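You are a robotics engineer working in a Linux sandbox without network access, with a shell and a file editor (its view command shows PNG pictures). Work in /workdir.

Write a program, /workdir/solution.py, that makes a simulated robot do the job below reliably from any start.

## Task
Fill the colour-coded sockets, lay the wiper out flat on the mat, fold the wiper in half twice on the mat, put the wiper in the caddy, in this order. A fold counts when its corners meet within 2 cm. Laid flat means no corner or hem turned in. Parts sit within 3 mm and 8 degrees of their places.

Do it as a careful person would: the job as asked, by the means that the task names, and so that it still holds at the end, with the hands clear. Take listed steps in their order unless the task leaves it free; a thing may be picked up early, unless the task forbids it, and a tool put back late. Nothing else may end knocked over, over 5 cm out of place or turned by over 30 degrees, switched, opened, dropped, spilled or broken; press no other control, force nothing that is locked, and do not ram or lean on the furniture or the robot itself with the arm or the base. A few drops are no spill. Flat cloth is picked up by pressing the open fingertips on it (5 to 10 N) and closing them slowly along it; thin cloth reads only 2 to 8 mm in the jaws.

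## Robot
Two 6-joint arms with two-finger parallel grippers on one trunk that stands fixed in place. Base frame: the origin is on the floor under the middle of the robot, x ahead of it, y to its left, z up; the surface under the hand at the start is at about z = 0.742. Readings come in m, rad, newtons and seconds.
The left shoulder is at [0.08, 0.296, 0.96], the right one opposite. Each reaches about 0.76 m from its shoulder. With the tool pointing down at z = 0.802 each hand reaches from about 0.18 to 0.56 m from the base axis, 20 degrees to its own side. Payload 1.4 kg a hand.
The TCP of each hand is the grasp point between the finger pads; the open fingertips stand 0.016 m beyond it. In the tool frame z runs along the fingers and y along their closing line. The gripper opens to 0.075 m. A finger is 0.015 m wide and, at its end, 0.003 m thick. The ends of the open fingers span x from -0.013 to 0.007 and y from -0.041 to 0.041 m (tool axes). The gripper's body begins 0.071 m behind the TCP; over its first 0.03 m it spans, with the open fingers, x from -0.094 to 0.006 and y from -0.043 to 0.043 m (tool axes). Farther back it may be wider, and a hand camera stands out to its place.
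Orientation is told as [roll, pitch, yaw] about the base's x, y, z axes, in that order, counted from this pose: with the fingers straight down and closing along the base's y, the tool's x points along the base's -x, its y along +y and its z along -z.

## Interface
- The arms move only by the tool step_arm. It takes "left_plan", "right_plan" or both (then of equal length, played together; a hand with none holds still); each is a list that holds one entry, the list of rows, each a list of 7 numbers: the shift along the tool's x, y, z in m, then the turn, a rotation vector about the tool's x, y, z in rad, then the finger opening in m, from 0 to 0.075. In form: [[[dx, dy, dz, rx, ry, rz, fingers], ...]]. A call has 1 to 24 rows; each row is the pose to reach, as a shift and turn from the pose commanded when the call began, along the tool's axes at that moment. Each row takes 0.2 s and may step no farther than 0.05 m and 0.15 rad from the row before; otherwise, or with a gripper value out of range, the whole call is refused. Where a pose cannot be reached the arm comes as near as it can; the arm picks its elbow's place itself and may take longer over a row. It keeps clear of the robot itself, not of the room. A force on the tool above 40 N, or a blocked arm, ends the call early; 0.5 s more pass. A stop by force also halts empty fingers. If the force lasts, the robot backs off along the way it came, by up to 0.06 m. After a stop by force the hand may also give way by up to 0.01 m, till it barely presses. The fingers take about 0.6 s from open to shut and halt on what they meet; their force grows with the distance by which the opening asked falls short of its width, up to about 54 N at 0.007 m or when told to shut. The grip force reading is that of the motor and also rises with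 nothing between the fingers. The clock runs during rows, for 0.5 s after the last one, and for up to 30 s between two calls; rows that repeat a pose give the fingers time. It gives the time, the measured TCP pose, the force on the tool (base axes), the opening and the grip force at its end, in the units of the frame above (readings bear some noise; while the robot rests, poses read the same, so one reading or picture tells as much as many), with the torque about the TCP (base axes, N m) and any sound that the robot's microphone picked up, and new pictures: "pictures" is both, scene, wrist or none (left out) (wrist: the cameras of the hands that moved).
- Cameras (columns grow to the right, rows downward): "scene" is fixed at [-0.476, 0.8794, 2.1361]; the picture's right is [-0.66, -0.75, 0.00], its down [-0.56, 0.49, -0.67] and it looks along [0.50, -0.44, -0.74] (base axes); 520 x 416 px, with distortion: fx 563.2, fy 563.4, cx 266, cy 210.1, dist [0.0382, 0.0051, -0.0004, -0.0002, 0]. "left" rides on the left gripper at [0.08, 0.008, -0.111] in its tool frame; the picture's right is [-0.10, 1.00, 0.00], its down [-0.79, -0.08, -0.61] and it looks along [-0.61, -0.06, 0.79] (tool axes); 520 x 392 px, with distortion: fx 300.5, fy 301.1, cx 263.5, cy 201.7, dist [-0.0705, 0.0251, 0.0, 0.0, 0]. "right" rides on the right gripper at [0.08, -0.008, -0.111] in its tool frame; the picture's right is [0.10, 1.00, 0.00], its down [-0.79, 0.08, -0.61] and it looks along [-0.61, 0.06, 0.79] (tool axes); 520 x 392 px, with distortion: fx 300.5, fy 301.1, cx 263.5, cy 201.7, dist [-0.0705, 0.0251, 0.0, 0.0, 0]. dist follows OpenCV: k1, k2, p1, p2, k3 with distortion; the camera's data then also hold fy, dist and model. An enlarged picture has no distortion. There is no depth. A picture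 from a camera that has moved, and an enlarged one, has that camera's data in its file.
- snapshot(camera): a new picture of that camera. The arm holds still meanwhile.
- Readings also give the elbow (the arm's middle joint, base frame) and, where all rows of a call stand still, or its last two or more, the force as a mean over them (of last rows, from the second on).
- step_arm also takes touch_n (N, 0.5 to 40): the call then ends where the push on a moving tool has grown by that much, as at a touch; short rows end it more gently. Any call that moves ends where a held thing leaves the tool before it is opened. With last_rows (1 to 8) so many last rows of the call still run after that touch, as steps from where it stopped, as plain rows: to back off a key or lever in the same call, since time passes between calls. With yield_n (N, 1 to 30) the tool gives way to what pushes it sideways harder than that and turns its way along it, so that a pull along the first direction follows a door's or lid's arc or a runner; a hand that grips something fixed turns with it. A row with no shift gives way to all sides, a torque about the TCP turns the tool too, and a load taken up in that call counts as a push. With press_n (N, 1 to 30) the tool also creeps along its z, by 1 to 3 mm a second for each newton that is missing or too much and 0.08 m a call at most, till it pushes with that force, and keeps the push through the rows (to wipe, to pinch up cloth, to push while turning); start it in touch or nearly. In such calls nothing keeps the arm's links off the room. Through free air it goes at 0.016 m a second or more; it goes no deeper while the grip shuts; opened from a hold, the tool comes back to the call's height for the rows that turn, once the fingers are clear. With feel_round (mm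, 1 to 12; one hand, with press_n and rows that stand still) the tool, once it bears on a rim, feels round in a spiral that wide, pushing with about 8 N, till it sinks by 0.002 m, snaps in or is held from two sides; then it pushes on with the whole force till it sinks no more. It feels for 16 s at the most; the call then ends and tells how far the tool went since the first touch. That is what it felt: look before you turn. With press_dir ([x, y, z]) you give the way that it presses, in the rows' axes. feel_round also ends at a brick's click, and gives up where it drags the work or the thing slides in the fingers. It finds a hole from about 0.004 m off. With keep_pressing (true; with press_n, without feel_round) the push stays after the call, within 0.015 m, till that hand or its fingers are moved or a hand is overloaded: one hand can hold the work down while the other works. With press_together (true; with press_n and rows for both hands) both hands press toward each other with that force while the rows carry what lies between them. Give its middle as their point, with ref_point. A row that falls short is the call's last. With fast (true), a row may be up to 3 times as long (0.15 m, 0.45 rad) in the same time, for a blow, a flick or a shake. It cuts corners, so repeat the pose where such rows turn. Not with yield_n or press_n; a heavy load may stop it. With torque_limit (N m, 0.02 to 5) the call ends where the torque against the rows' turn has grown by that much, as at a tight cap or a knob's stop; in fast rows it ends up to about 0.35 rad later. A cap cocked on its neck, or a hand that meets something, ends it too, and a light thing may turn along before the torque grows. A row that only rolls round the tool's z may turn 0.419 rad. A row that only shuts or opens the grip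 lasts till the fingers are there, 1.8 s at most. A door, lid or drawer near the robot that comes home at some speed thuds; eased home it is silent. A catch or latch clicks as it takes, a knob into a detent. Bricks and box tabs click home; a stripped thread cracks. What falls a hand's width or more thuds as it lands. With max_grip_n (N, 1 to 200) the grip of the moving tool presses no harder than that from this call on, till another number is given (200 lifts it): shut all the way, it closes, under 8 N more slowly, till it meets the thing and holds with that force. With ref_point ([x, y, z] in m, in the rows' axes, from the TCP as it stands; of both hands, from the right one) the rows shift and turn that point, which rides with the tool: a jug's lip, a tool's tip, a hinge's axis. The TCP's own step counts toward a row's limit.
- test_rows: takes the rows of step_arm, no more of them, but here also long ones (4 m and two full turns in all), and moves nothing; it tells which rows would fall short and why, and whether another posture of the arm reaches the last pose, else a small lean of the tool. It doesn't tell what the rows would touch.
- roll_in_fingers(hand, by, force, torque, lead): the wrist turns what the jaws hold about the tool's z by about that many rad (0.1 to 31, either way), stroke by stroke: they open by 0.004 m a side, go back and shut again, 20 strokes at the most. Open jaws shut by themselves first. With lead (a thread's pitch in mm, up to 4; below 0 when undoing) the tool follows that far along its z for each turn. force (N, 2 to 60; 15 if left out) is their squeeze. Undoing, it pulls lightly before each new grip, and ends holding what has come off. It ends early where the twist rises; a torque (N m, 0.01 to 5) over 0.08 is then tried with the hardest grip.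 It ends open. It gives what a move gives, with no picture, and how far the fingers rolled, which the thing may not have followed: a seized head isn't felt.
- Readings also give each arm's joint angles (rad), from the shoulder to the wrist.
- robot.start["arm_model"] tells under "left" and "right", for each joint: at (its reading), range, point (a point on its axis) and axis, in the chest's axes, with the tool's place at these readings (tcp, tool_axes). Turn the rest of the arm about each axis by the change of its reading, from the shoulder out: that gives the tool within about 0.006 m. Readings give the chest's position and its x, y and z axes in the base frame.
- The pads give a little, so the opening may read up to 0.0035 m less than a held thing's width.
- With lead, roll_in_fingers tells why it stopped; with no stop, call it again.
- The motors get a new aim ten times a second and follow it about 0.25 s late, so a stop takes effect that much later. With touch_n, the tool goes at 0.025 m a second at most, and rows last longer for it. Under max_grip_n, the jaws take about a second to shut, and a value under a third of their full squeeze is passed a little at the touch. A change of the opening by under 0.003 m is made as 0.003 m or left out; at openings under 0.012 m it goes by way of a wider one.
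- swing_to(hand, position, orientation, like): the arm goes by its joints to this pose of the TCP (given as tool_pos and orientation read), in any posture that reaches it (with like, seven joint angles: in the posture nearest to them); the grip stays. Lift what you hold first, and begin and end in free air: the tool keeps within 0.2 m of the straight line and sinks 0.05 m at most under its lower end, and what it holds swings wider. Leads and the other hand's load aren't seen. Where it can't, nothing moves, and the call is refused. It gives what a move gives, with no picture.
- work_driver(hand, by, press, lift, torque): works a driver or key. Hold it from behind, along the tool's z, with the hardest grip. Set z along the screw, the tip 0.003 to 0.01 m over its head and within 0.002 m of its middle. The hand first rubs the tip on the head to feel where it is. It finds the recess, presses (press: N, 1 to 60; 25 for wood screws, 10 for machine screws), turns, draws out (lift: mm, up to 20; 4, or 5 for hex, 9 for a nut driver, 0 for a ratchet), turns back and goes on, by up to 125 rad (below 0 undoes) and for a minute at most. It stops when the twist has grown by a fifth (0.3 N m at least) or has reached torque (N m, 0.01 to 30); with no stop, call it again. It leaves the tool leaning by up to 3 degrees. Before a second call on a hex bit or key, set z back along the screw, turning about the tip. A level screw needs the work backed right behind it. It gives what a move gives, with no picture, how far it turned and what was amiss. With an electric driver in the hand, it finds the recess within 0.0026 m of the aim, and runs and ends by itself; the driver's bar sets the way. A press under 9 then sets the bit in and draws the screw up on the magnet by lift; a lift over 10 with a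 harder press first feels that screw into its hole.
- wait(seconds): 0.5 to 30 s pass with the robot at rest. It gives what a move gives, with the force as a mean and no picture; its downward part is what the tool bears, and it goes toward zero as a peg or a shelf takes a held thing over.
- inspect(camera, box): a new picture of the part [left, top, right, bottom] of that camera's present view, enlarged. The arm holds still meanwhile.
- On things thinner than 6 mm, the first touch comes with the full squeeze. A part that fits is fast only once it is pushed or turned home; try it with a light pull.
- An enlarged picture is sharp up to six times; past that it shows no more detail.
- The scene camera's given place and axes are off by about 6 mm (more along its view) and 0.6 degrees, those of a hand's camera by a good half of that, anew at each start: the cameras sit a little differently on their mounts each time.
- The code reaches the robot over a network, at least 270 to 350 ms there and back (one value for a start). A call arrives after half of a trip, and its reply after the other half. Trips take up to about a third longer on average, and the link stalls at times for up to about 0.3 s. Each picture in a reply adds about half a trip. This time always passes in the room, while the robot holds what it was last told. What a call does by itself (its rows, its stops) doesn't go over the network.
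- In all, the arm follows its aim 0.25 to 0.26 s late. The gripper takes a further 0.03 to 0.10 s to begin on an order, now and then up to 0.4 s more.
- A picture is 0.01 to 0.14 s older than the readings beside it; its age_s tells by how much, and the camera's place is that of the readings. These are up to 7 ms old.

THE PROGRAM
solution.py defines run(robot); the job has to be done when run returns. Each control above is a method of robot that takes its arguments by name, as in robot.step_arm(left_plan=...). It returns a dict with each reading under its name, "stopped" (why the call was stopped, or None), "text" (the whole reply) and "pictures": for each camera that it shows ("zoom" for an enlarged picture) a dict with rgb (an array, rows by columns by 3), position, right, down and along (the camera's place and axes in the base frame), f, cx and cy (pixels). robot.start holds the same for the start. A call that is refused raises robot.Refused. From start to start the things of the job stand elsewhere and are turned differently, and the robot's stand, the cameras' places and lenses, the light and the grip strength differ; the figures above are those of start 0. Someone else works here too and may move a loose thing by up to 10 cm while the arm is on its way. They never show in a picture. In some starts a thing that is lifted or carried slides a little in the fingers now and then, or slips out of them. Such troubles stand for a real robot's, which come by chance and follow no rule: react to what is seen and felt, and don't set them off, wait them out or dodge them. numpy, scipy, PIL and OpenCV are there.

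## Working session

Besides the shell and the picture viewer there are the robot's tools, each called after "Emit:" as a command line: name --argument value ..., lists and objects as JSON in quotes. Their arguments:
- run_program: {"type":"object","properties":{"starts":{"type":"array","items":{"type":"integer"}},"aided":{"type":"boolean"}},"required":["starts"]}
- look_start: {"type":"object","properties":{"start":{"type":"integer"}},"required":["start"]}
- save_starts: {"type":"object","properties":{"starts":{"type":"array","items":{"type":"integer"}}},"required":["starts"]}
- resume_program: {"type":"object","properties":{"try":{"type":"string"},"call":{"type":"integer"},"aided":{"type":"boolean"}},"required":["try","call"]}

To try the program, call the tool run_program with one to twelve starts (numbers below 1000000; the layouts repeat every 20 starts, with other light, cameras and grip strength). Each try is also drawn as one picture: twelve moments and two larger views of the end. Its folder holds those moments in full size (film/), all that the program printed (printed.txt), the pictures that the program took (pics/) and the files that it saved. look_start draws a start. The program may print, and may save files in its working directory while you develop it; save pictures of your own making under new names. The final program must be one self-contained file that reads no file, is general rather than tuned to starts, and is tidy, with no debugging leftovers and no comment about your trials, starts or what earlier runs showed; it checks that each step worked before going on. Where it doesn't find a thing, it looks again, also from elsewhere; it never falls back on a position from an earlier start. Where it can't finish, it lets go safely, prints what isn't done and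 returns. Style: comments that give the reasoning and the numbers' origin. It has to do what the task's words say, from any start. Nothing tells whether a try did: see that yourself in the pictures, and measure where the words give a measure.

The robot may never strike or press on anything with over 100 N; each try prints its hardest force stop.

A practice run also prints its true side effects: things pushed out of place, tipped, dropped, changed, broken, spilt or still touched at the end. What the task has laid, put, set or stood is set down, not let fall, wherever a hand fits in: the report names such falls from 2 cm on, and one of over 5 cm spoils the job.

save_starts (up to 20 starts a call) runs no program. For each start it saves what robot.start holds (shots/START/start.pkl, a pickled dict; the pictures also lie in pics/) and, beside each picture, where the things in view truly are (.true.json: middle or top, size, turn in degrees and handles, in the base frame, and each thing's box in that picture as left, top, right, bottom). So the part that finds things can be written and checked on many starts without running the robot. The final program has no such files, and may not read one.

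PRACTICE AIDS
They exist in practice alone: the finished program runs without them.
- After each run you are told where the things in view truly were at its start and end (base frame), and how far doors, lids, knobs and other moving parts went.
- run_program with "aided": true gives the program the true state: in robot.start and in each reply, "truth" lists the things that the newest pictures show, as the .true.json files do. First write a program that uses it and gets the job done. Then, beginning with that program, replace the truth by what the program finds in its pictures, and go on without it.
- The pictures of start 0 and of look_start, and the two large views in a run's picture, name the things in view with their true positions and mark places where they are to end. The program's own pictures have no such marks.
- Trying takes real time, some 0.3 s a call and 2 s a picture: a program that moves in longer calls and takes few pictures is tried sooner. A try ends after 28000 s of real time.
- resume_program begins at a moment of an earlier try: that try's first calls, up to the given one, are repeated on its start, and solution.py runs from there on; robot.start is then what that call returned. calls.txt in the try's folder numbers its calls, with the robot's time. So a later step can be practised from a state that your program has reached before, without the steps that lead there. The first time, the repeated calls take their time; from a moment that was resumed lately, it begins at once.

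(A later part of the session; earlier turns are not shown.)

```bash
cd /workdir; wc -l src/*.py; cat src/10_geometry.py src/15_vision.py src/20_arm.py
```

```text
   170 src/10_geometry.py
    96 src/15_vision.py
   371 src/20_arm.py
   199 src/30_mat.py
   263 src/50_parts.py
   362 src/55_kitting.py
   123 src/60_wiper.py
   626 src/65_folding.py
    23 src/90_run.py
  2233 total
import copy
from contextlib import suppress

import cv2
import numpy as np
from scipy import ndimage
from scipy.optimize import least_squares
from scipy.spatial.transform import Rotation

# ---------------------------------------------------------------------------------------------
# Geometry and cameras
# ---------------------------------------------------------------------------------------------

MAT_Z = 0.742                       # the work surface, as given
TABLE_Z = MAT_Z - 0.002             # the mat is 2 mm thick
OPEN = 0.075                        # the widest opening of the fingers
TIP = np.array([0.0, 0.0, 0.016])   # the fingertips in the tool frame; all poses below are theirs
DOWN = np.diag([-1.0, 1.0, -1.0])   # the tool's axes at roll = pitch = yaw = 0
UP = np.array([0.0, 0.0, 1.0])


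class Unfinished(Exception):
    """A step can't be done; the text says why."""


def turn(rotvec):
    return Rotation.from_rotvec(rotvec).as_matrix()


def rotvec(matrix):
    return Rotation.from_matrix(matrix).as_rotvec()


def unit(v):
    v = np.asarray(v, float)
    return v / np.linalg.norm(v, axis=-1, keepdims=True)


def dist(a, b):
    return np.linalg.norm(np.asarray(a, float) - b, axis=-1)


def wrap(value, period=2 * np.pi):
    return (value + period / 2) % period - period / 2


def heading(angle):
    return np.array([np.cos(angle), np.sin(angle)])


def angle_of(v):
    return float(np.arctan2(v[1], v[0]))


def across(v):
    """The plane vector a quarter turn to the left of v."""
    return np.stack([-v[..., 1], v[..., 0]], -1)


def turned(v, angle):
    """Plane vectors turned to the left by angles."""
    return np.cos(angle)[..., None] * v + np.sin(angle)[..., None] * across(v)


def at(xy, z):
    """Plane points with a height added."""
    xy = np.asarray(xy, float)[..., :2]
    return np.concatenate([xy, np.broadcast_to(z, xy.shape[:-1])[..., None]], -1)


def orthonormal(matrix):
    u, _, vt = np.linalg.svd(matrix)
    return u @ vt


def tool(yaw, tilt=0.0, roll=0.0):
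    """Tool axes for a hand that faces `yaw`, its fingers leaning that way by `tilt`."""
    return Rotation.from_euler("ZYX", [yaw, -tilt, roll]).as_matrix() @ DOWN


def between(a, b, share):
    """The pose (place, axes) that share of the way from pose a to pose b."""
    return a[0] + share * (b[0] - a[0]), a[1] @ turn(share * rotvec(a[1].T @ b[1]))


def glide(poses, pace):
    """Poses that lead through the given ones, in steps of at most `pace` m."""
    return [between(a, b, share) for a, b in zip(poses, poses[1:])
            for share in np.linspace(0, 1, int(dist(a[0], b[0]) / pace) + 2)[1:]]


class Camera:
    """A picture together with the pose and lens that took it."""

    def __init__(self, picture):
        self.rgb = picture["rgb"]
        self.p = np.array(picture["position"], float)
        self.R = orthonormal(np.stack([picture["right"], picture["down"], picture["along"]], 1))
        self.f = picture["f"]
        self.K = np.array([[self.f, 0, picture["cx"]], [0, picture.get("fy", self.f), picture["cy"]], [0, 0, 1.0]])
        self.lens = np.array(picture.get("dist", np.zeros(5)), float)
        self.clear = np.ones(self.rgb.shape[:2], bool)      # the pixels that the robot doesn't hide

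    def placed(self, p, R):
        other = copy.copy(self)
        other.p, other.R = p, R
        return other

    def nudged(self, step):
        """Shifted by step[:3] and turned by step[3:] about its own place, in base axes."""
        return self.placed(self.p + step[:3], turn(step[3:6]) @ self.R)

    def pixel(self, points):
        q = (np.asarray(points, float) - self.p) @ self.R
        depth = np.maximum(q[..., 2], 1e-4)
        x, y = q[..., 0] / depth, q[..., 1] / depth
        r2 = np.minimum(x * x + y * y, 3.0)     # the lens polynomial means nothing far outside
        k1, k2, p1, p2, k3 = self.lens
        gain = 1 + r2 * (k1 + r2 * (k2 + r2 * k3))
        xd = x * gain + 2 * p1 * x * y + p2 * (r2 + 2 * x * x)
        yd = y * gain + p1 * (r2 + 2 * y * y) + 2 * p2 * x * y
        return np.stack([self.K[0, 0] * xd + self.K[0, 2], self.K[1, 1] * yd + self.K[1, 2]], -1)

    def ray(self, pixels):
        pixels = np.asarray(pixels, float)
        flat = cv2.undistortPoints(pixels.reshape(-1, 1, 2), self.K, self.lens).reshape(pixels.shape)
        return at(flat, 1.0) @ self.R.T

    def on_plane(self, pixels, z):
        d = self.ray(pixels)
        return (self.p + d * ((z - self.p[2]) / np.minimum(d[..., 2], -1e-3))[..., None])[..., :2]

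    def inside(self, pixels, margin=2):
        height, width = self.rgb.shape[:2]
        return ((pixels >= margin) & (pixels <= [width - 1 - margin, height - 1 - margin])).all(-1)

    def sample(self, image, points):
        """Values of an image of this camera where the points appear (0 outside it)."""
        return sample(image, self.pixel(points))


def sample(image, pixels):
    pixels = np.clip(pixels, -10, 1e4)
    rows = [pixels[..., 1], pixels[..., 0]]
    image = np.asarray(image, np.float32)
    if image.ndim == 2:
        return ndimage.map_coordinates(image, rows, order=1)
    return np.stack([ndimage.map_coordinates(image[..., c], rows, order=1) for c in range(image.shape[2])], -1)


def smooth(image, sigma):
    return cv2.GaussianBlur(np.asarray(image, np.float32), (0, 0), sigma)


def disc(radius):
    return cv2.getStructuringElement(cv2.MORPH_ELLIPSE, (2 * radius + 1, 2 * radius + 1))


def opened(mask, radius):
    return cv2.morphologyEx(mask.astype(np.uint8), cv2.MORPH_OPEN, disc(radius)) > 0


def grown(mask, radius):
    return cv2.dilate(mask.astype(np.uint8), disc(radius)) > 0


def plane_grid(centre, half, step):
    """Plane points round a centre; the first index runs along x, the second along y."""
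    axes = [c + np.arange(-h, h + step / 2, step) for c, h in zip(centre, np.broadcast_to(half, 2))]
    return np.stack(np.meshgrid(*axes, indexing="ij"), -1)


# ---------------------------------------------------------------------------------------------
# Colours and edges
# ---------------------------------------------------------------------------------------------

TABLE_TINTS = np.array([0.11, 0.21])        # the wooden top, in light that shows the caddy as grey


def tints(rgb):
    """log(red / green) and log(green / blue): light and shade change them little."""
    red, green, blue = np.moveaxis(np.log(np.asarray(rgb, np.float32) + 8), -1, 0)
    return red - green, green - blue


def colour_cast(rgb):
    """By how much the table's tints in a picture are off; None if too little of it shows, neither dark nor burnt out."""
    off = np.stack(tints(smooth(rgb, 1)[::4, ::4]), -1) - TABLE_TINTS
    table = (np.abs(off) < [0.15, 0.13]).all(-1) & (rgb[::4, ::4, 0] > 90) & (rgb[::4, ::4, 0] < 245)
    return np.median(off[table], 0) if table.mean() > 0.04 else None


def without_cast(rgb, cast):
    return np.clip((rgb + 8.0) * np.exp([-cast[0], 0, cast[1]]) - 7.5, 0, 255).astype(np.uint8)


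def colour_masks(rgb):
    """Where a picture shows each of the five colours of the code.

    Their tints are about: red (1, 0.3), green (-0.5, 0.6), blue (-0.3, -0.4), yellow (0.3, 1),
    brown (0.27, 0.48).  Brown lies so near the table's that it is judged against it.
    """
    a, b = tints(smooth(rgb, 0.7))
    warmer = 0.5 * (a - TABLE_TINTS[0]) + 0.87 * (b - TABLE_TINTS[1])
    yellow = (b > 0.48) & (a > 0.05) & (b - a > 0.3)
    return {"red": (a > 0.5) & (a > b), "green": (a < -0.08) & (b > 0.25), "blue": b < -0.17, "yellow": yellow,
            "brown": (warmer > 0.1) & (b <= 0.6) & (a > 0.35 * b) & (a < 1.1 * b)}


def shades(camera):
    """Brightness and tints, scaled so that distances between them say how unlike two colours look."""
    if not hasattr(camera, "shades"):
        rgb = smooth(camera.rgb, 0.8)
        camera.shades = np.stack([0.7 * np.log(rgb.mean(-1) + 8), *tints(rgb)], -1)
    return camera.shades


def edge_profile(camera, pixels, normals, reach):
    """How sharply the colour changes along each normal, at half-pixel steps within `reach`."""
    steps = np.arange(-reach - 1, reach + 1.01, 0.5)
    spots = pixels[:, None] + steps[:, None] * normals[:, None]
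    colours = sample(shades(camera), spots)
    seen = sample(camera.clear, spots) > 0.99
    change = np.linalg.norm(colours[:, 4:] - colours[:, :-4], axis=-1)
    return steps[2:-2], change * (seen[:, 4:] & seen[:, :-4])


def fit_edges(camera, model, guess, spread, reaches):
    """Fits a wire model to the edges in a picture.

    model(x) gives points on its edges and points a little farther along them.  x stays near `guess`
    by `spread`; edges are sought within each of `reaches` (m) in turn.  Returns x and the share
    of the points in view that lie on an edge.
    """
    guess, spread = np.array(guess, float), np.array(spread, float)
    x, share = guess, 0.0
    for reach in reaches:
        points, onward = model(x)
        pixels = camera.pixel(points)
        normals = unit(across(camera.pixel(onward) - pixels) + 1e-9)
        scale = camera.f / np.median(dist(points, camera.p))        # pixels per metre
        steps, change = edge_profile(camera, pixels, normals, max(2, round(reach * scale)))
        # Of two edges the nearer is the likelier, however strong the other is.
        peaks = (change[:, 1:-1] >= change[:, :-2]) & (change[:, 1:-1] > change[:, 2:]) & (change[:, 1:-1] > 0.04)
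        worth = peaks * np.sqrt(np.minimum(change[:, 1:-1], 0.4)) * (1 - 0.5 * (steps[1:-1] / steps[-1]) ** 2)
        best, each = worth.argmax(1) + 1, np.arange(len(pixels))
        low, top, high = (change[each, best + k] for k in (-1, 0, 1))
        offsets = steps[best] + 0.25 * (high - low) / np.maximum(2 * top - low - high, 1e-6)
        found = worth.any(1)
        if found.sum() < 12:
            return x, 0.0
        targets = (pixels + offsets[:, None] * normals)[found]
        width = max(0.5, 0.2 * reach * scale)

        def gaps(x):
            return ((camera.pixel(model(x)[0][found]) - targets) * normals[found]).sum(1)

        def misfit(z):
            # Neighbouring points err alike, so each counts for a third.  Far ones are other edges.
            u = gaps(guess + z * spread) / width
            return np.r_[u / np.sqrt(3 * (1 + u * u / 2)), z]

        x = guess + spread * least_squares(misfit, (x - guess) / spread, diff_step=None, max_nfev=6).x
        in_view = (sample(camera.clear, pixels) > 0.99).sum()
        share = (np.abs(gaps(x)) < max(0.8, 0.0004 * scale)).sum() / max(in_view, found.sum())
    return x, share


# ---------------------------------------------------------------------------------------------
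# The arms: joint model, calibration and motion
# ---------------------------------------------------------------------------------------------

JOINTS = [0, 1, 3, 4, 5, 6]     # of the seven angles read, the third belongs to no joint
DEG = np.pi / 180

# What is unknown of an arm, as (typical value, spread); both come from fitting this model to
# pictures of the mat's grid.  The wrist's zero points are by far the largest part.
ERRORS = np.array(
    [(0, s * DEG) for s in (0.7, 0.7, 0.7, 4, 2, 3)]                    # 0-5   joint zeros
    + [(0, s) for s in (0.02, 0.015, 0.004)]                            # 6-8   place of the arm's foot
    + [(0, 0.4 * DEG), (-0.9 * DEG, 0.3 * DEG)]                         # 9-10  lean of that foot
    + [(0, s) for s in (0.003, 0.003, 0.005)]                           # 11-13 camera on its mount
    + [(0, 0.3 * DEG)] * 3                                              # 14-16 turn of that camera
    + [(0.33 * DEG, 0.15 * DEG)] * 2                                    # 17-18 wrist sag per N m
    + [(0.16 * DEG, 0.06 * DEG)])                                       # 19    half the gears' play
STIFFNESS = np.array([80, 80, 80, 12, 12, 12])   # N m per rad, from pressing on the mat
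# The open fingers' corners that the camera sees outermost: the opening and one finger's thickness apart.
APEXES = np.array([[0.0065, -0.039, -0.0012], [0.0065, 0.039, -0.0012]])
# Hulls of a shut finger and of the gripper's body, from the fingertips, as the hand's camera shows them.
FINGER = np.array([(x, y, z) for z, far, thick in ((0.001, -0.004, 0.004), (-0.08, -0.068, 0.028))
                   for x in (0.0075, far) for y in (-0.001, thick)])
PALM = np.array([(x, y, z) for x, z, half in ((0.01, -0.073, 0.068), (-0.06, -0.065, 0.068), (-0.06, -0.125, 0.07),
                                              (0.01, -0.11, 0.05)) for y in (-half, half)])
DECK = 0.16, 0.865      # the front and the top of the robot's own deck, as the hands' cameras show them


def hand_room(p, R, opening, points):
    """How far a hand at this pose, with its camera, stays from the nearest of the points."""
    x, y, z = ((np.reshape(points, (-1, 3)) - p) @ R).T
    y, up = np.abs(y), np.maximum(-z, 0)

    def outside(*gaps):
        return np.linalg.norm([np.maximum(np.maximum(low, high), 0) for low, high in gaps], axis=0)

    # A finger is a wedge: going up, it gains 0.7 mm in breadth and 0.32 mm in thickness per mm.
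    finger = outside((-0.013 - 0.7 * up - x, x - 0.008), (opening / 2 - y, y - opening / 2 - 0.003 - 0.32 * up),
                     (z, up - 0.09))
    body = outside((-0.094 - x, x - 0.01), (y - 0.07, 0), (0.072 - up, 0))
    camera = outside((-x, x - 0.1), (y - 0.025, 0), (0.12 - up, 0))
    return np.min([finger, body, camera], initial=1.0)


class Arm:
    """Turns what one arm reads into where its hand truly is, and back."""

    def __init__(self, start, name):
        self.name = name
        self.side = 1 if name == "left" else -1
        model = start["arm_model"][name]
        origin, axes = np.array(start["chest position"]), np.array(start["chest axes"]).T
        self.home = np.array(model["at"])[JOINTS]
        self.limits = np.array(model["range"])[JOINTS]
        self.pivots = origin + np.array(model["point"])[JOINTS] @ axes.T
        self.axes = unit(np.array(model["axis"])[JOINTS] @ axes.T)
        self.home_R = orthonormal(axes @ np.array(model["tool_axes"]).T)
        self.home_p = origin + axes @ model["tcp"] + self.home_R @ TIP
        self.foot = self.pivots[0, :2]

        self.errors = ERRORS[:, 0].copy()
        self.sightings = []         # (joint angles, their last directions, camera as read, camera as seen)
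        self.apex_rays = None       # directions of the open fingertips in the camera's frame
        self.casts = []             # the colour cast of each picture that has shown the table
        self.q = self.home
        self.way = np.zeros(6)
        self.read(start)
        self.command = self.read_p, self.read_R
        self.anchored = False       # whether the command is known exactly
< truncated lines 349-361 >
...q[2]) < 0.75
        self.q = q
        self.read_R = Rotation.from_euler("xyz", value("orientation")).as_matrix() @ DOWN
        self.read_p = value("tool_pos") + self.read_R @ TIP
        self.force = value("ft_force")
        self.width = float(value("finger_gap"))

    def chain(self, q):
        """Fingertip pose, joint axes and joint points at the angles q (which may be stacked)."""
        R, t = np.eye(3), np.zeros(3)
        axes, pivots = [], []
        for j in range(6):
            axes.append(np.broadcast_to(R @ self.axes[j], q.shape[:-1] + (3,)))
            pivots.append(np.broadcast_to(R @ self.pivots[j] + t, q.shape[:-1] + (3,)))
            R = R @ turn((q[..., j, None] - self.home[j]) * self.axes[j])
            t = pivots[-1] - R @ self.pivots[j]
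        return R @ self.home_p + t, R @ self.home_R, np.stack(axes, -2), np.stack(pivots, -2)

    def correct(self, p, R, q, way=0.0, errors=None):
        """The true fingertip pose for a pose read at the angles q."""
        e = self.errors if errors is None else errors
        p0, R0, axes, pivots = self.chain(q)
        # The hand's weight (about 0.7 kg, 0.1 m behind the tips, and two 0.4 kg motors) bends the
        # wrist and, where it outweighs friction, settles which side of its play a joint rests on.
        arm = 0.7 * ((p0 + R0 @ [-0.04, 0, -0.106])[..., None, :] - pivots)
        arm[..., 3, :] += 0.4 * (pivots[..., 4, :] + pivots[..., 5, :] - 2 * pivots[..., 3, :])
        arm[..., 4, :] += 0.4 * (pivots[..., 5, :] - pivots[..., 4, :])
        load = (np.cross(arm, -9.81 * UP) * axes).sum(-1) * [1, 0, 0, 1, 1, 1]
        play = e[19] * np.tanh((load - 0.05 * way) / 0.04) * [1, 0, 0, 1, 1, 1]
        p1, R1, _, _ = self.chain(q + e[:6] + load * [0, 0, 0, e[17], e[18], 0] + play)
        lean = turn([e[9], e[10], 0])
        change = lean @ R1 @ np.swapaxes(R0, -1, -2)
        p1 = self.pivots[0] + (p1 - self.pivots[0]) @ lean.T + e[6:9]
        return p1 + (change @ (p - p0)[..., None])[..., 0], change @ R

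    @property
    def pose(self):
        return self.correct(self.read_p, self.read_R, self.q, self.way)

    def mount(self, errors=None):
        """The camera's true place and axes in the fingertips' frame."""
        e = self.errors if errors is None else errors
        return self.mount_p + e[11:14], turn(e[14:17]) @ self.mount_R

    def camera_at(self, p, R, camera=None):
        """This hand's camera with the fingertips truly at the given pose."""
        mount_p, mount_R = self.mount()
        return (camera or self.lens).placed(p + R @ mount_p, R @ mount_R)

    def pose_of(self, camera):
        """The fingertip pose that goes with a true pose of this hand's camera."""
        mount_p, mount_R = self.mount()
        R = camera.R @ mount_R.T
        return camera.p - R @ mount_p, R

    def true_camera(self, picture):
        camera = Camera(picture)
        cast = colour_cast(camera.rgb)
        if cast is not None:
            self.casts.append(cast)
        camera.rgb = without_cast(camera.rgb, np.median(self.casts or [[0, 0]], 0))
        R = camera.R @ self.mount_R.T
        p = camera.p - R @ self.mount_p
        true = self.camera_at(*self.correct(p, R, self.q, self.way), camera)
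        true.reading = self.q, self.way, p, R
        true.clear = self.unhidden(camera, self.width)
        if true.p[0] < DECK[0] + 0.02:      # from here the deck may be in the way
            size = camera.rgb.shape[1::-1]
            pixels = plane_grid(np.divide(size, 2), np.divide(size, 2), 4).transpose(1, 0, 2)
            past_deck = (true.on_plane(pixels, DECK[1])[..., 0] > DECK[0] + 0.003).astype(np.uint8)
            true.clear &= cv2.resize(past_deck, size) > 0
        return true

    def unhidden(self, camera, opening):
        """The pixels of this hand's camera that its own gripper leaves free."""
        view = self.camera_at(np.zeros(3), np.eye(3), camera)
        hidden = np.zeros(camera.rgb.shape[:2], np.uint8)
        for corners in (FINGER + [0, opening / 2, 0], (FINGER + [0, opening / 2, 0]) * [1, -1, 1], PALM):
            cv2.fillConvexPoly(hidden, cv2.convexHull(np.round(view.pixel(corners)).astype(np.int32)), 1)
        return hidden == 0

    def learn(self, seen):
        """Refits the errors with one more picture whose true pose is known."""
        self.sightings.append((*seen.reading, seen.p, seen.R))
        self.refit()

    def refit(self):
        q, way, p, R, seen_p, seen_R = map(np.array, zip(*self.sightings))

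        def misfit(scaled, trust):
            e = ERRORS[:, 0] + scaled * ERRORS[:, 1]
            true_p, true_R = self.correct(p, R, q, way, e)
            mount_p, mount_R = self.mount(e)
            # A grid picture gives the camera's pose to about 0.5 mm and 0.1 degrees.
            each = np.hstack([(true_p + true_R @ mount_p - seen_p) / 0.0005,
                              rotvec(true_R @ mount_R @ np.swapaxes(seen_R, 1, 2)) / (0.1 * DEG)])
            rest = [scaled]
            if self.apex_rays is not None:
                rays = self.apex_rays @ mount_R.T
                rays = rays / rays[:, 2:]
                apex = mount_p + rays.mean(0) * np.ptp(APEXES[:, 1]) / np.ptp(rays[:, 1])
                rest.append((apex - APEXES.mean(0)) / [0.0005, 0.0004, 0.0008])
            return np.concatenate([(each * trust[:, None]).ravel(), *rest])

        scaled, trust = (self.errors - ERRORS[:, 0]) / ERRORS[:, 1], np.ones(len(q))
        for _ in range(3):      # pictures that disagree with the others count for less each round
            scaled = least_squares(misfit, scaled, args=(trust,), max_nfev=4).x
            each = misfit(scaled, np.ones(len(q)))[:6 * len(q)].reshape(-1, 6)
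            trust = 1 / np.sqrt(1 + (each ** 2).mean(1) / 4)
        self.errors = ERRORS[:, 0] + scaled * ERRORS[:, 1]

    def solve(self, p, R, q=None):
        """Joint angles, as read, that truly put the fingertips at the pose; None if out of reach."""
        q = self.q if q is None else q
        for _ in range(25):
            p0, R0, axes, pivots = self.chain(q)
            p1, R1 = self.correct(p0, R0, q)
            miss = np.r_[p - p1, 0.2 * rotvec(R @ R1.T)]        # 0.2 m: about the hand's length
            if np.linalg.norm(miss) < 1e-4:
                return q
            jacobian = np.vstack([np.cross(axes, p0 - pivots).T, 0.2 * axes.T])
            step = np.linalg.solve(jacobian.T @ jacobian + 1e-5 * np.eye(6), jacobian.T @ miss)
            moved = np.clip(q + step * min(1, 0.5 / np.abs(step).max()), *self.limits.T)
            moved[2] = max(moved[2], 0.3)       # the elbow is straight at about 0.24 rad; stay above it
            if np.abs(moved - q).max() < 1e-5:
                break
            q = moved
        return None

    def strain(self, q, force):
        """By how much the soft joints must be commanded past q to press straight down with a force."""
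        p, _, axes, pivots = self.chain(q)
        return -force * np.cross(axes, p - pivots)[:, 2] / STIFFNESS

    def ease(self, p, R):
        """How far (rad) the pose keeps every joint from its end and the elbow from straight."""
        q = self.solve(p, R, self.home)
        if q is None:
            return -1.0
        return min((q - self.limits[:, 0]).min(), (self.limits[:, 1] - q).min(), (q[2] - 0.45) / 2)

    def least_lean(self, points, axes, least=0.0):
        """The smallest lean for which the hand, turned to axes(lean), reaches all the points; else 0.7."""
        for lean in np.arange(least, 0.66, 0.075):
            if all(self.ease(p, axes(lean)) > 0.03 for p in points):
                return lean
        return 0.7

    def least_tilt(self, points, yaw, least=0.0, roll=0.0):
        return self.least_lean(points, lambda tilt: tool(yaw, tilt, roll), least)

    def outward(self, point):
        """The direction in which the arm points when it reaches for a point."""
        return angle_of(np.asarray(point)[:2] - self.foot)


class Rig:
    """Both arms and the robot's calls, in true coordinates."""

    def __init__(self, robot):
        self.robot = robot
        self.left, self.right = self.arms = Arm(robot.start, "left"), Arm(robot.start, "right")
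        self.scene = Camera(robot.start["pictures"]["scene"])
        self.mat = None             # the mat's middle, once it is found

    def step(self, rows, **options):
        """One call of step_arm; `rows` maps each arm that moves to its rows."""
        plans = {f"{arm.name}_plan": [[[float(v) for v in row] for row in plan]] for arm, plan in rows.items()}
        try:
            reply = self.robot.step_arm(**plans, pictures="none", **options)
        except self.robot.Refused as refusal:
            raise Unfinished(f"a move was refused: {refusal}") from None
        for arm in self.arms:
            arm.read(reply)
        for arm, plan in rows.items():
            arm.gap = float(plan[-1][6])
        return reply

    def follow(self, paths, **options):
        """Runs each arm through its list of (place, axes, opening), all lists equally long.

        A fourth entry, if there is one, is a force (N) with which the tips are to press down there.
        Returns why the robot stopped early, or None.
        """
        aims = {}
        for arm, path in paths.items():
            q, aims[arm] = arm.q, []
            for p, R, gap, *press in path:
                q = arm.solve(p, R, q)
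                if q is None:
                    raise Unfinished(f"the {arm.name} hand can't reach {np.round(p, 3)}")
                p, R = arm.chain(q + arm.strain(q, sum(press)))[:2]
                aims[arm].append((p - R @ TIP, R, gap))
        rows = {arm: [(arm.command[0] - arm.command[1] @ TIP, arm.command[1], arm.gap)] for arm in aims}
        for i in range(len(path)):      # rows longer than the robot takes (0.05 m, 0.15 rad) are split
            pairs = {arm: (rows[arm][-1], aims[arm][i]) for arm in aims}
            count = int(max(max(dist(a[0], b[0]) / 0.048, np.linalg.norm(rotvec(a[1].T @ b[1])) / 0.145)
                            for a, b in pairs.values())) + 1
            for arm, (a, b) in pairs.items():
                rows[arm] += [(*between(a, b, (k + 1) / count), b[2]) for k in range(count)]
        for first in range(0, len(rows[arm]) - 1, 24):
            plans = {}
            for arm, plan in rows.items():
                p0, R0, _ = plan[first]
                plans[arm] = [[*(R0.T @ (p - p0)), *rotvec(R0.T @ R), gap] for p, R, gap in plan[first + 1:first + 25]]
            reply = self.step(plans, **options)
            stopped = reply["stopped"] or ("a row fell short" if "short" in reply["text"] else None)
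            for arm, plan in rows.items():
                p, R, _ = plan[:first + 25][-1]
                arm.command = p + R @ TIP, R
            if stopped:
                # After a stop the robot takes the places reached as its command, for both arms.
                for arm in self.arms if reply["stopped"] else rows:
                    arm.command, arm.anchored = (arm.read_p, arm.read_R), False
                return stopped
        return None

    def line(self, goals, pace=0.04, hold=0):
        """Straight paths from the commanded poses to the goals, in rows of at most `pace` m."""
        starts, count = {}, 1
        for arm, (p, R, _) in goals.items():
            q = arm.solve(*arm.correct(*arm.command, arm.q))
            starts[arm] = p0, R0 = arm.correct(*arm.command, arm.q if q is None else q)
            count = max(count, dist(p, p0) / pace, np.linalg.norm(rotvec(R0.T @ R)) / min(0.12, 6 * pace))
        shares = np.r_[np.linspace(0, 1, int(np.ceil(count)) + 1)[1:], np.ones(hold)]
        paths = {}
        for arm, (p, R, gap) in goals.items():
            paths[arm] = [(*between(starts[arm], (p, R), s), arm.gap if gap is None else gap) for s in shares]
        return paths

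    def move(self, goals, pace=0.04, hold=0, **options):
        """Moves arms straight to their (place, axes, opening); an opening of None stays."""
        return self.follow(self.line(goals, pace, hold), **options)

    def fly(self, goals, pace=0.04, hold=0, **options):
        """A move that ends in free air, and must not be stopped."""
        stopped = self.move(goals, pace, hold, **options)
        if stopped:
            raise Unfinished(f"a move was cut short: {stopped}")
        for arm, (p, _, _) in goals.items():
            if not arm.anchored and p[2] > MAT_Z + 0.07:
                self.anchor(arm)

    def withdraw(self, arms, height, pace=0.04):
        """Raises hands to a height.  Where that is out of reach, they come more upright, or else draw in."""
        goals = {}
        for arm in arms:
            p, R = arm.pose
            for share, back in [(share, 0) for share in (0, 0.3, 0.6, 1)] + [(0, 0.015 * k) for k in range(1, 10)]:
                goals[arm] = (at(p[:2] - back * heading(arm.outward(p)), max(p[2], height)),
                              turn(share * np.cross(UP, R[:, 2])) @ R, None)
                if arm.ease(*goals[arm][:2]) > 0.01:
                    break
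        self.fly(goals, pace)

    def anchor(self, arm):
        """Rows count from the last command, which a stop leaves uncertain; a swing names it outright."""
        p, R = arm.command
        try:
            reply = self.robot.swing_to(hand=arm.name, position=(p - R @ TIP).tolist(), like=np.insert(arm.q, 2, 0).tolist(),
                                        orientation=Rotation.from_matrix(R @ DOWN).as_euler("xyz").tolist())
        except self.robot.Refused:
            return
        arm.read(reply)
        arm.anchored = True

    def allows(self, arm, poses):
        """Whether the robot would take a hand through these poses; it keeps it clear of its own body."""
        (p0, R0), q, rows = arm.command, arm.q, []
        for p, R in poses:
            q = arm.solve(p, R, q)
            if q is None:
                return False
            p, R = arm.chain(q)[:2]
            rows.append([float(v) for v in (*(R0.T @ (p - R @ TIP - p0 + R0 @ TIP)), *rotvec(R0.T @ R), arm.gap)])
        return "short" not in self.robot.test_rows(**{f"{arm.name}_plan": [rows]})["text"]

    def grip(self, openings, rows=3, **options):
        """Sets the fingers without moving the arms."""
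        return self.step({arm: [[0] * 6 + [gap]] * rows for arm, gap in openings.items()}, **options)

    def look(self, arm, box=None):
        """A picture from a hand, enlarged to `box` if given, with the camera's true pose."""
        if arm.stretched:       # a move to or from a nearly straight elbow leaves the wrist swinging for a second
            arm.read(self.robot.wait(seconds=1.2))
        if box is None:
            return arm.true_camera(self.robot.snapshot(camera=arm.name)["pictures"][arm.name])
        return arm.true_camera(self.robot.inspect(camera=arm.name, box=[int(v) for v in box])["pictures"]["zoom"])
```

```bash
cd /workdir; sed -n 62,84p src/20_arm.py; cat src/30_mat.py src/60_wiper.py src/90_run.py
```

```text
        self.errors = ERRORS[:, 0].copy()
        self.sightings = []         # (joint angles, their last directions, camera as read, camera as seen)
        self.apex_rays = None       # directions of the open fingertips in the camera's frame
        self.casts = []             # the colour cast of each picture that has shown the table
        self.q = self.home
        self.way = np.zeros(6)
        self.read(start)
        self.command = self.read_p, self.read_R
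        self.anchored = False       # whether the command is known exactly
        self.gap = OPEN
        camera = Camera(start["pictures"][name])
        self.lens = camera
        self.mount_p = self.read_R.T @ (camera.p - self.read_p)
        self.mount_R = self.read_R.T @ camera.R

    def read(self, reply):
        def value(key):
            return np.array(reply[f"{self.name}_{key}"], float)

        q = value("joint angles")[JOINTS]
        self.way = np.clip(self.way + (q - self.q) / 0.003, -1, 1)     # the play is crossed in about 0.006 rad
        self.stretched = min(self.q[2], q[2]) < 0.75


# ---------------------------------------------------------------------------------------------
# The mat: its printed grid is the ruler by which both arms are calibrated
# ---------------------------------------------------------------------------------------------

MAT_HALF = np.array([0.235, 0.21])      # 9 by 8 cells and a border of 1 cm
CELL = 0.05
GRID_PHASE = np.array([CELL / 2, 0.0])  # with 9 cells along x, the middle lies between two lines


def mat_colour(rgb, strict=1.15):
    red, green, blue = np.moveaxis(np.asarray(rgb, np.float32), -1, 0)
    return (green > strict * red + 3) & (blue > (0.5 + strict / 2) * red + 3) & (green > 0.8 * blue)


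def table_colour(rgb):
    red, green, blue = np.moveaxis(np.asarray(rgb, np.float32), -1, 0)
    return (red > 1.1 * blue) & (green > 1.03 * blue) & (green > 0.7 * red) & (red > 0.95 * green) & (red > 80)


def grid_line_pixels(rgb):
    """Sub-pixel points on the mat's thin bright lines, and the lines' directions there."""
    grey = smooth(rgb[..., :2].mean(-1), 1.2)
    gx, gy = cv2.Sobel(grey, -1, 1, 0) / 8, cv2.Sobel(grey, -1, 0, 1) / 8
    xx, yy, xy = (cv2.Sobel(grey, -1, *order) / 4 for order in ((2, 0), (0, 2), (1, 1)))
    bend = (xx + yy) / 2 - np.hypot((xx - yy) / 2, xy)          # strongly negative across a bright line
    normal = 0.5 * np.arctan2(2 * xy, xx - yy) + np.pi / 2
    nx, ny = np.cos(normal), np.sin(normal)
    crest = -(gx * nx + gy * ny) / np.minimum(bend, -1e-3)
    good = ~grown(~mat_colour(cv2.medianBlur(rgb, 11)), 1) & (bend < -1.2)
    good &= np.maximum(np.abs(crest * nx), np.abs(crest * ny)) < 0.55
    good[:3] = good[-3:] = good[:, :3] = good[:, -3:] = False
    v, u = np.nonzero(good)
    return np.stack([u + (crest * nx)[good], v + (crest * ny)[good]], 1), np.stack([-ny[good], nx[good]], 1)


def fit_grid(camera, middle):
    """The camera as the grid shows it, given the mat's middle; None if too little grid is seen.

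    The grid repeats, so the place returned is the fitting one nearest to the camera's given place.
    """
    pixels, tangents = grid_line_pixels(camera.rgb)
    if len(pixels) < 400:
        return None
    rays = unit(camera.ray(pixels))
    normals = unit(np.cross(rays, camera.ray(pixels + tangents)))
    fixed = (np.abs(normals[:, 0]) < np.abs(normals[:, 1])).astype(int)    # the coordinate a line holds fixed

    # The turn first: each straight piece spans a plane with the camera that must hold the x or y axis.
    usable = np.abs(normals[:, :2]).min(1) < 0.3
    cells = np.round(pixels).astype(int)
    planes, runs, weights, straight = [], [], [], np.zeros(len(pixels), bool)
    for axis in (0, 1):
        chosen = np.nonzero(usable & (fixed == axis))[0]
        mask = np.zeros(camera.rgb.shape[:2], np.uint8)
        mask[cells[chosen, 1], cells[chosen, 0]] = 1
        pieces = cv2.connectedComponents(mask)[1][cells[chosen, 1], cells[chosen, 0]]
        for piece in np.nonzero(np.bincount(pieces) >= 12)[0]:
            members = chosen[pieces == piece]
            _, spread, vt = np.linalg.svd(rays[members], full_matrices=False)
            if spread[2] / np.sqrt(len(members)) < 0.5 / camera.f:
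                planes.append(vt[2])
                runs.append(1 - axis)
                weights.append(min(len(members), 50) / 30)
                straight[members] = True
    if min(runs.count(0), runs.count(1)) < 6:
        return None
    planes, w = np.array(planes), np.zeros(3)
    for scale in (0.05, 0.01):
        w = least_squares(lambda w: (planes @ turn(w).T)[np.arange(len(runs)), runs] * weights, w,
                          loss="cauchy", f_scale=scale).x

    # Then the height at which the lines fall 5 cm apart, and their phase.
    keep = straight & ((rays @ turn(w).T)[:, 2] < -0.3)
    pixels, tangents, rays, fixed = pixels[keep], tangents[keep], rays[keep], fixed[keep]
    each = np.arange(len(rays))

    def slope(w, rays):
        d = rays @ turn(w).T
        return (d[:, :2] / -d[:, 2:])[each, fixed]

    s = slope(w, rays)
    heights = camera.p[2] - MAT_Z + np.arange(-0.025, 0.025, 0.001)
    waves = np.exp(2j * np.pi * heights[:, None] * s / CELL) / (1 + s * s)
    sums = np.stack([waves[:, fixed == axis].sum(1) for axis in (0, 1)], 1)
    best = np.abs(sums).sum(1).argmax()
    origin = middle + GRID_PHASE
    shift = wrap(origin - np.angle(sums[best]) / (2 * np.pi) * CELL - camera.p[:2], CELL)
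    step = np.r_[shift, MAT_Z + heights[best] - camera.p[2], w]

    # Last, all six together, on distances in pixels.
    per_pixel = heights[best] * np.abs(slope(w, camera.ray(pixels + across(tangents))) - s) + 1e-5

    def misfit(step):
        p = camera.p + step[:3]
        return wrap((p[:2] - origin)[fixed] + (p[2] - MAT_Z) * slope(step[3:], rays), CELL) / per_pixel

    for scale in (2.0, 0.5):
        step = least_squares(misfit, step, loss="cauchy", f_scale=scale, x_scale=0.01).x
    good = np.abs(misfit(step)) < 1
    p = camera.p + step[:3]
    lines = np.round(((p[:2] - origin)[fixed] + (p[2] - MAT_Z) * slope(step[3:], rays)) / CELL)
    counts = [np.unique(lines[good & (fixed == axis)], return_counts=True)[1] for axis in (0, 1)]
    if good.mean() < 0.85 or min((c > 25).sum() for c in counts) < 3:
        return None
    return camera.nudged(step)


def mat_evidence(cameras, middle):
    """By how many whole cells the mat's middle is off, judged from where mat and bare table are seen."""
    points = plane_grid(middle, MAT_HALF + 3 * CELL, 0.005)
    votes = np.zeros(points.shape[:2])
    for camera in cameras:
        rgb = cv2.medianBlur(camera.rgb, 5)
        votes += camera.sample(mat_colour(rgb, 1.3).astype(float) - table_colour(rgb), at(points, MAT_Z))
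    shifts = plane_grid((0, 0), 3 * CELL, CELL).reshape(-1, 2)
    scores = [votes[(np.abs(points - middle - shift) < MAT_HALF).all(-1)].sum() for shift in shifts]
    return shifts[np.argmax(scores)]


def find_fingertips(arm, cameras):
    """The directions in which a camera sees its own fingertips, from enlarged pictures over the mat."""
    # The fingers are grey and stay put.  The mat is teal, and its lines and glare are bright and move.
    greys = [(tints(rgb)[0] > -0.12) & (rgb[..., 1] < 150) for rgb in (smooth(c.rgb, 1) for c in cameras)]
    finger = opened(np.mean(greys, axis=0) > 0.7, 2)
    found = []
    for u, v in np.round(arm.camera_at(np.zeros(3), np.eye(3), cameras[0]).pixel(APEXES)).astype(int):
        # The mount is off by up to 8 mm, which is 40 enlarged pixels.
        left, top = max(u - 55, 0), max(v - 50, 0)
        pieces = ndimage.label(finger[top:v + 70, left:u + 55])[0]
        rows, columns = np.nonzero((pieces > 0) & (pieces == np.bincount(pieces[-1], minlength=2)[1:].argmax() + 1))
        # A tip is about 20 pixels wide, 15 below its end; anything else is a misreading.
        if len(rows) < 200 or rows.min() < 5 or not 12 < (rows == rows.min() + 15).sum() < 30:
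            return None
        found.append([left + columns[rows < rows.min() + 5].mean(), top + rows.min() - 0.5])
    return cameras[0].ray(found) @ cameras[0].R


def park(rig, *arms):
    """Takes hands up and out to their own sides, where they hide nothing and are in nobody's way."""
    if min(arm.pose[0][2] for arm in arms) < 0.85:      # the parts reach up to 0.83
        rig.withdraw(arms, 0.86)
    rig.fly({arm: (np.array([0.27, 0.42 * arm.side, 0.93]), tool(0), None) for arm in arms})


def calibrate(rig):
    """Finds the mat and, from pictures of its grid, the errors of both arms and their cameras."""
    park(rig, *rig.arms)
    scene = Camera(rig.robot.snapshot(camera="scene")["pictures"]["scene"])
    points = plane_grid((0.45, 0.0), (0.4, 0.6), 0.01)
    seen = opened(scene.sample(mat_colour(cv2.medianBlur(scene.rgb, 5), 1.3), at(points, MAT_Z)) > 0.5, 2)
    # If the scene camera can't see it, the first views are aimed at the table ahead.
    middle = np.percentile(points[seen], [3, 97], axis=0).mean(0) if seen.sum() > 200 else np.array([0.45, 0.0])

    # Ahead, to the arm's side, height, yaw toward the other side, tilt and roll: views that turn
    # each wrist joint both ways.  The later ones stand in for views that show too little grid.
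    views = [(-0.17, 0.04, 0.94, 0.3, 0.0, 0.0), (-0.03, 0.10, 0.88, 0.7, 0.45, 0.0),
             (-0.08, 0.06, 0.87, 1.45, 0.15, 0.15), (-0.16, -0.02, 0.87, 1.0, -0.1, -0.2),
             (-0.17, 0.12, 0.86, -0.2, 0.15, 0.15), (-0.11, 0.08, 0.87, 0.6, 0.0, 0.0),
             (-0.14, 0.0, 0.92, 0.8, 0.1, 0.0), (-0.2, 0.1, 0.9, 0.3, 0.2, -0.1), (-0.1, 0.14, 0.9, 1.1, 0.2, 0.0)]
    for arm in (rig.right, rig.left):
        cameras, tips = [], []
        between_tips = arm.camera_at(np.zeros(3), np.eye(3)).pixel(APEXES).mean(0)
        for ahead, aside, z, yaw, tilt, roll in views:
            p = at(middle + [ahead, aside * arm.side], z)
            R = tool(-yaw * arm.side, tilt, roll * arm.side)
            for _ in range(8):          # a view that is out of reach is taken from nearer by
                if arm.ease(p, R) < 0.05:
                    p[:2] -= 0.015 * heading(arm.outward(p))
            p[0] = max(p[0], 0.27)      # keeps the camera off the robot's own deck
            if arm.ease(p, R) < 0.02:
                continue
            rig.fly({arm: (p, R, OPEN)}, hold=1)
            camera = rig.look(arm)
            seen = fit_grid(camera, middle)
            if seen is None:
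                continue
            if not cameras:
                # The first view settles which cell is which.  For the first arm it also places the
                # mat, and with that the frame in which everything else is measured.
                if rig.mat is None:
                    middle = middle - (seen.p - camera.p)[:2]
                    seen = seen.placed(at(camera.p, seen.p[2]), seen.R)
                    middle = rig.mat = middle + mat_evidence([seen], middle)
                else:
                    seen = seen.placed(seen.p - at(mat_evidence([seen], middle), 0), seen.R)
            cameras.append(seen)
            arm.learn(seen)
            if len(cameras) >= 3:
                tips.append(rig.look(arm, np.r_[between_tips - [108, 81], between_tips + [108, 81]]))
            if len(cameras) >= 6:
                arm.apex_rays = find_fingertips(arm, tips)
                if arm.apex_rays is not None:
                    break
        if len(cameras) < 4 or np.any(np.abs(mat_evidence(cameras, middle)) > CELL / 2):
            raise Unfinished(f"the {arm.name} camera can't make out the mat's grid")
        arm.refit()
        park(rig, arm)


# ---------------------------------------------------------------------------------------------
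# The wiper, as the cameras show it
# ---------------------------------------------------------------------------------------------

WIPER = np.array([0.338, 0.278])        # its sides, measured in pictures
HEM_Z = MAT_Z + 0.002
PACKET_Z = MAT_Z + 0.005


def red_on_plane(cameras, points):
    """Which of the points the cameras see, and which of those as red."""
    seen = red = 0
    for camera in cameras:
        pixels = camera.pixel(points)
        # Glancing views blur the hem, so they count for less.
        weight = (sample(camera.clear, pixels) > 0.99) * (camera.p[2] - MAT_Z) / dist(points, camera.p) ** 3
        seen, red = seen + weight, red + weight * sample(colour_masks(camera.rgb)["red"], pixels)
    return seen > 0, red > 0.5 * seen


def corner_seen(camera, near, outward):
    """Where a picture shows a corner of the wiper that was within 4 cm of `near`."""
    grid = plane_grid(near, 0.05, 0.001)
    points = grid[opened(red_on_plane([camera], at(grid, HEM_Z))[1], 1)]
    if len(points) < 30:
        raise Unfinished("the wiper's end has been drawn away")
    return points[np.argsort(points @ outward)[-10:]].mean(0) + 0.002 * outward


def edge_seen(camera, near, outward):
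    """Where a picture from straight above shows an edge of the packet that was within 2 cm of `near`."""
    steps = plane_grid([0, 0], [0.025, 0.01], 0.0005)
    seen, red = red_on_plane([camera], at(near + steps @ [outward, across(outward)], PACKET_Z))
    if not 0.1 < red.mean() < 0.9 or seen.mean() < 0.95:
        raise Unfinished("the wiper's edge doesn't show")
    return near + 0.05 * (red.mean() - 0.5) * outward


def top_hem_seen(camera, near, inward, reach):
    """Where a picture from straight above shows the packet's top hem: at the innermost step from shade to red."""
    steps = plane_grid([reach / 2 - 0.007, 0], [reach / 2 + 0.007, 0.003], 0.0005)
    colours = camera.sample(camera.rgb, at(near + steps @ [inward, across(inward)], MAT_Z + 0.014)).mean(1)
    rise = np.log((colours[4:, 0] + 8) / (colours[:-4, 0] + 8)) * (tints(colours[4:])[0] > 0.25)
    peaks = (rise >= 0.5 * rise.max()) & (rise == ndimage.maximum_filter1d(rise, 7))
    return near + steps[2:-2, 0, 0][peaks][-1] * inward


class Outline:
    """The wiper seen from above, and the four-sided figure that fits it best."""

    def __init__(self, cameras, near, z=HEM_Z):
        grid = plane_grid(near, 0.4, 0.002)
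        seen, red = red_on_plane(cameras, at(grid, z))
        pieces = ndimage.label(opened(red, 1))[0]
        largest = pieces == np.bincount(pieces.ravel(), minlength=2)[1:].argmax() + 1
        # Highlights on ridges are too pale to count as red; the slits and holes that they leave are filled.
        cloth = ndimage.binary_fill_holes(ndimage.binary_closing(largest, disc(4)))
        self.z, self.area = z, cloth.sum() * 0.002 ** 2
        self.found = self.area > 0.004      # the red gauge shows a third of that at most
        if not self.found:
            return
        around = grown(cloth, 1) & ~cloth
        self.points, self.unseen = grid[cloth], grid[around & ~seen]
        self.hem = grid[around & seen | cloth & grown(around & seen, 1)]

        box = cv2.boxPoints(cv2.minAreaRect(self.points.astype(np.float32))).astype(float)
        self.corners = box[np.argsort(np.arctan2(*(box - box.mean(0)).T[::-1]))]
        for scale in (0.008, 0.003):
            self.fit_sides(scale)
        self.centre = self.corners.mean(0)

    def depths(self, points):
        """How far points lie inside each side."""
        inward = across(unit(np.roll(self.corners, -1, 0) - self.corners))
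        return ((points[..., None, :] - self.corners) * inward).sum(-1)

    def fit_sides(self, scale):
        depths, lines = self.depths(self.hem), []
        for i, (a, b) in enumerate(zip(self.corners, np.roll(self.corners, -1, 0))):
            mine = depths.argmin(1) == i
            share, depth = (self.hem[mine] - a) @ (b - a) / dist(a, b) ** 2, depths[mine, i]
            ends = least_squares(lambda e: np.r_[e[0] + share * (e[1] - e[0]) - depth, 0.3 * e], [0, 0],
                                 loss="soft_l1", f_scale=scale, x_scale=0.01).x
            lines.append(np.cross(*at([a, b] + ends[:, None] * across(unit(b - a)), 1.0)))
        crossings = np.cross(np.roll(lines, 1, 0), lines)
        self.corners = crossings[:, :2] / crossings[:, 2:]

    def facing(self, ahead):
        """Orders the corners near left, near right, far right, far left, looking about along `ahead`."""
        first = np.argmax(unit(self.corners - np.roll(self.corners, 1, 0)) @ -ahead)
        self.corners = near_left, near_right, far_right, far_left = np.roll(self.corners, -first, 0)
        along, aside = far_left + far_right - near_left - near_right, near_left + far_left - near_right - far_right
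        self.size = np.array([dist(along, 0), dist(aside, 0)]) / 2
        self.ahead = unit(unit(along) - across(unit(aside)))
        self.left = across(self.ahead)
        return self

    def flaw(self):
        """How far the hem strays from the figure, and how much of each corner is missing."""
        return np.abs(self.depths(self.hem).min(1)).max(), dist(self.points[:, None], self.corners).min(0)

    def folds(self):
        """How often the wiper is folded, going by its size; None if it lies askew or crumpled."""
        stray, missing = self.flaw()
        for folds, size in enumerate((WIPER, WIPER * [0.5, 1], WIPER / 2)):
            if np.all(np.abs(self.size - size) < 0.016) and stray < 0.03 and missing.max() < 0.03:
                return folds
        return None

    def agrees(self, camera):
        """Whether a later picture still shows the wiper here, to within 8 mm."""
        grid, z = plane_grid(self.centre, 0.3, 0.004), self.z
        seen, red = red_on_plane([camera], at(grid, z))
        seen &= dist(grid, camera.p[:2]) < 1.2 * (camera.p[2] - z)
        depth = self.depths(grid).min(-1)
        # Folds stand up to 22 mm high, and so hide more of the mat than they lie on.
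        raised = self.depths(camera.on_plane(camera.pixel(at(grid, z)), z + 0.022)).min(-1)
        # Where it catches the light it is paler, yet still redder than the table or the mat.
        pale = camera.sample(tints(smooth(camera.rgb, 0.7))[0], at(grid, z)) > 0.25
        wrong = seen & np.where(red, np.maximum(depth, raised) < -0.008, ~pale & (depth > 0.008)) & (depth > -0.04)
        return wrong.sum() < 40


# ---------------------------------------------------------------------------------------------
# The job
# ---------------------------------------------------------------------------------------------

def run(robot):
    rig = Rig(robot)
    work = kitting = Kitting(rig)
    undone = "filling the sockets, and all that is to be done with the wiper"
    try:
        calibrate(rig)
        kitting.run()
        park(rig, rig.left)
        work, undone = Folding(rig, kitting), "getting the wiper, folded twice, into the caddy"
        work.run()
        print("done: the parts are in their sockets and the folded wiper is in the caddy")
    except Exception as reason:     # whatever has gone wrong, the hands must still let go and get clear
        print(f"not done: {undone} ({reason})")
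        with suppress(Unfinished):
            work.recover()
    with suppress(Unfinished):
        park(rig, *rig.arms)
```

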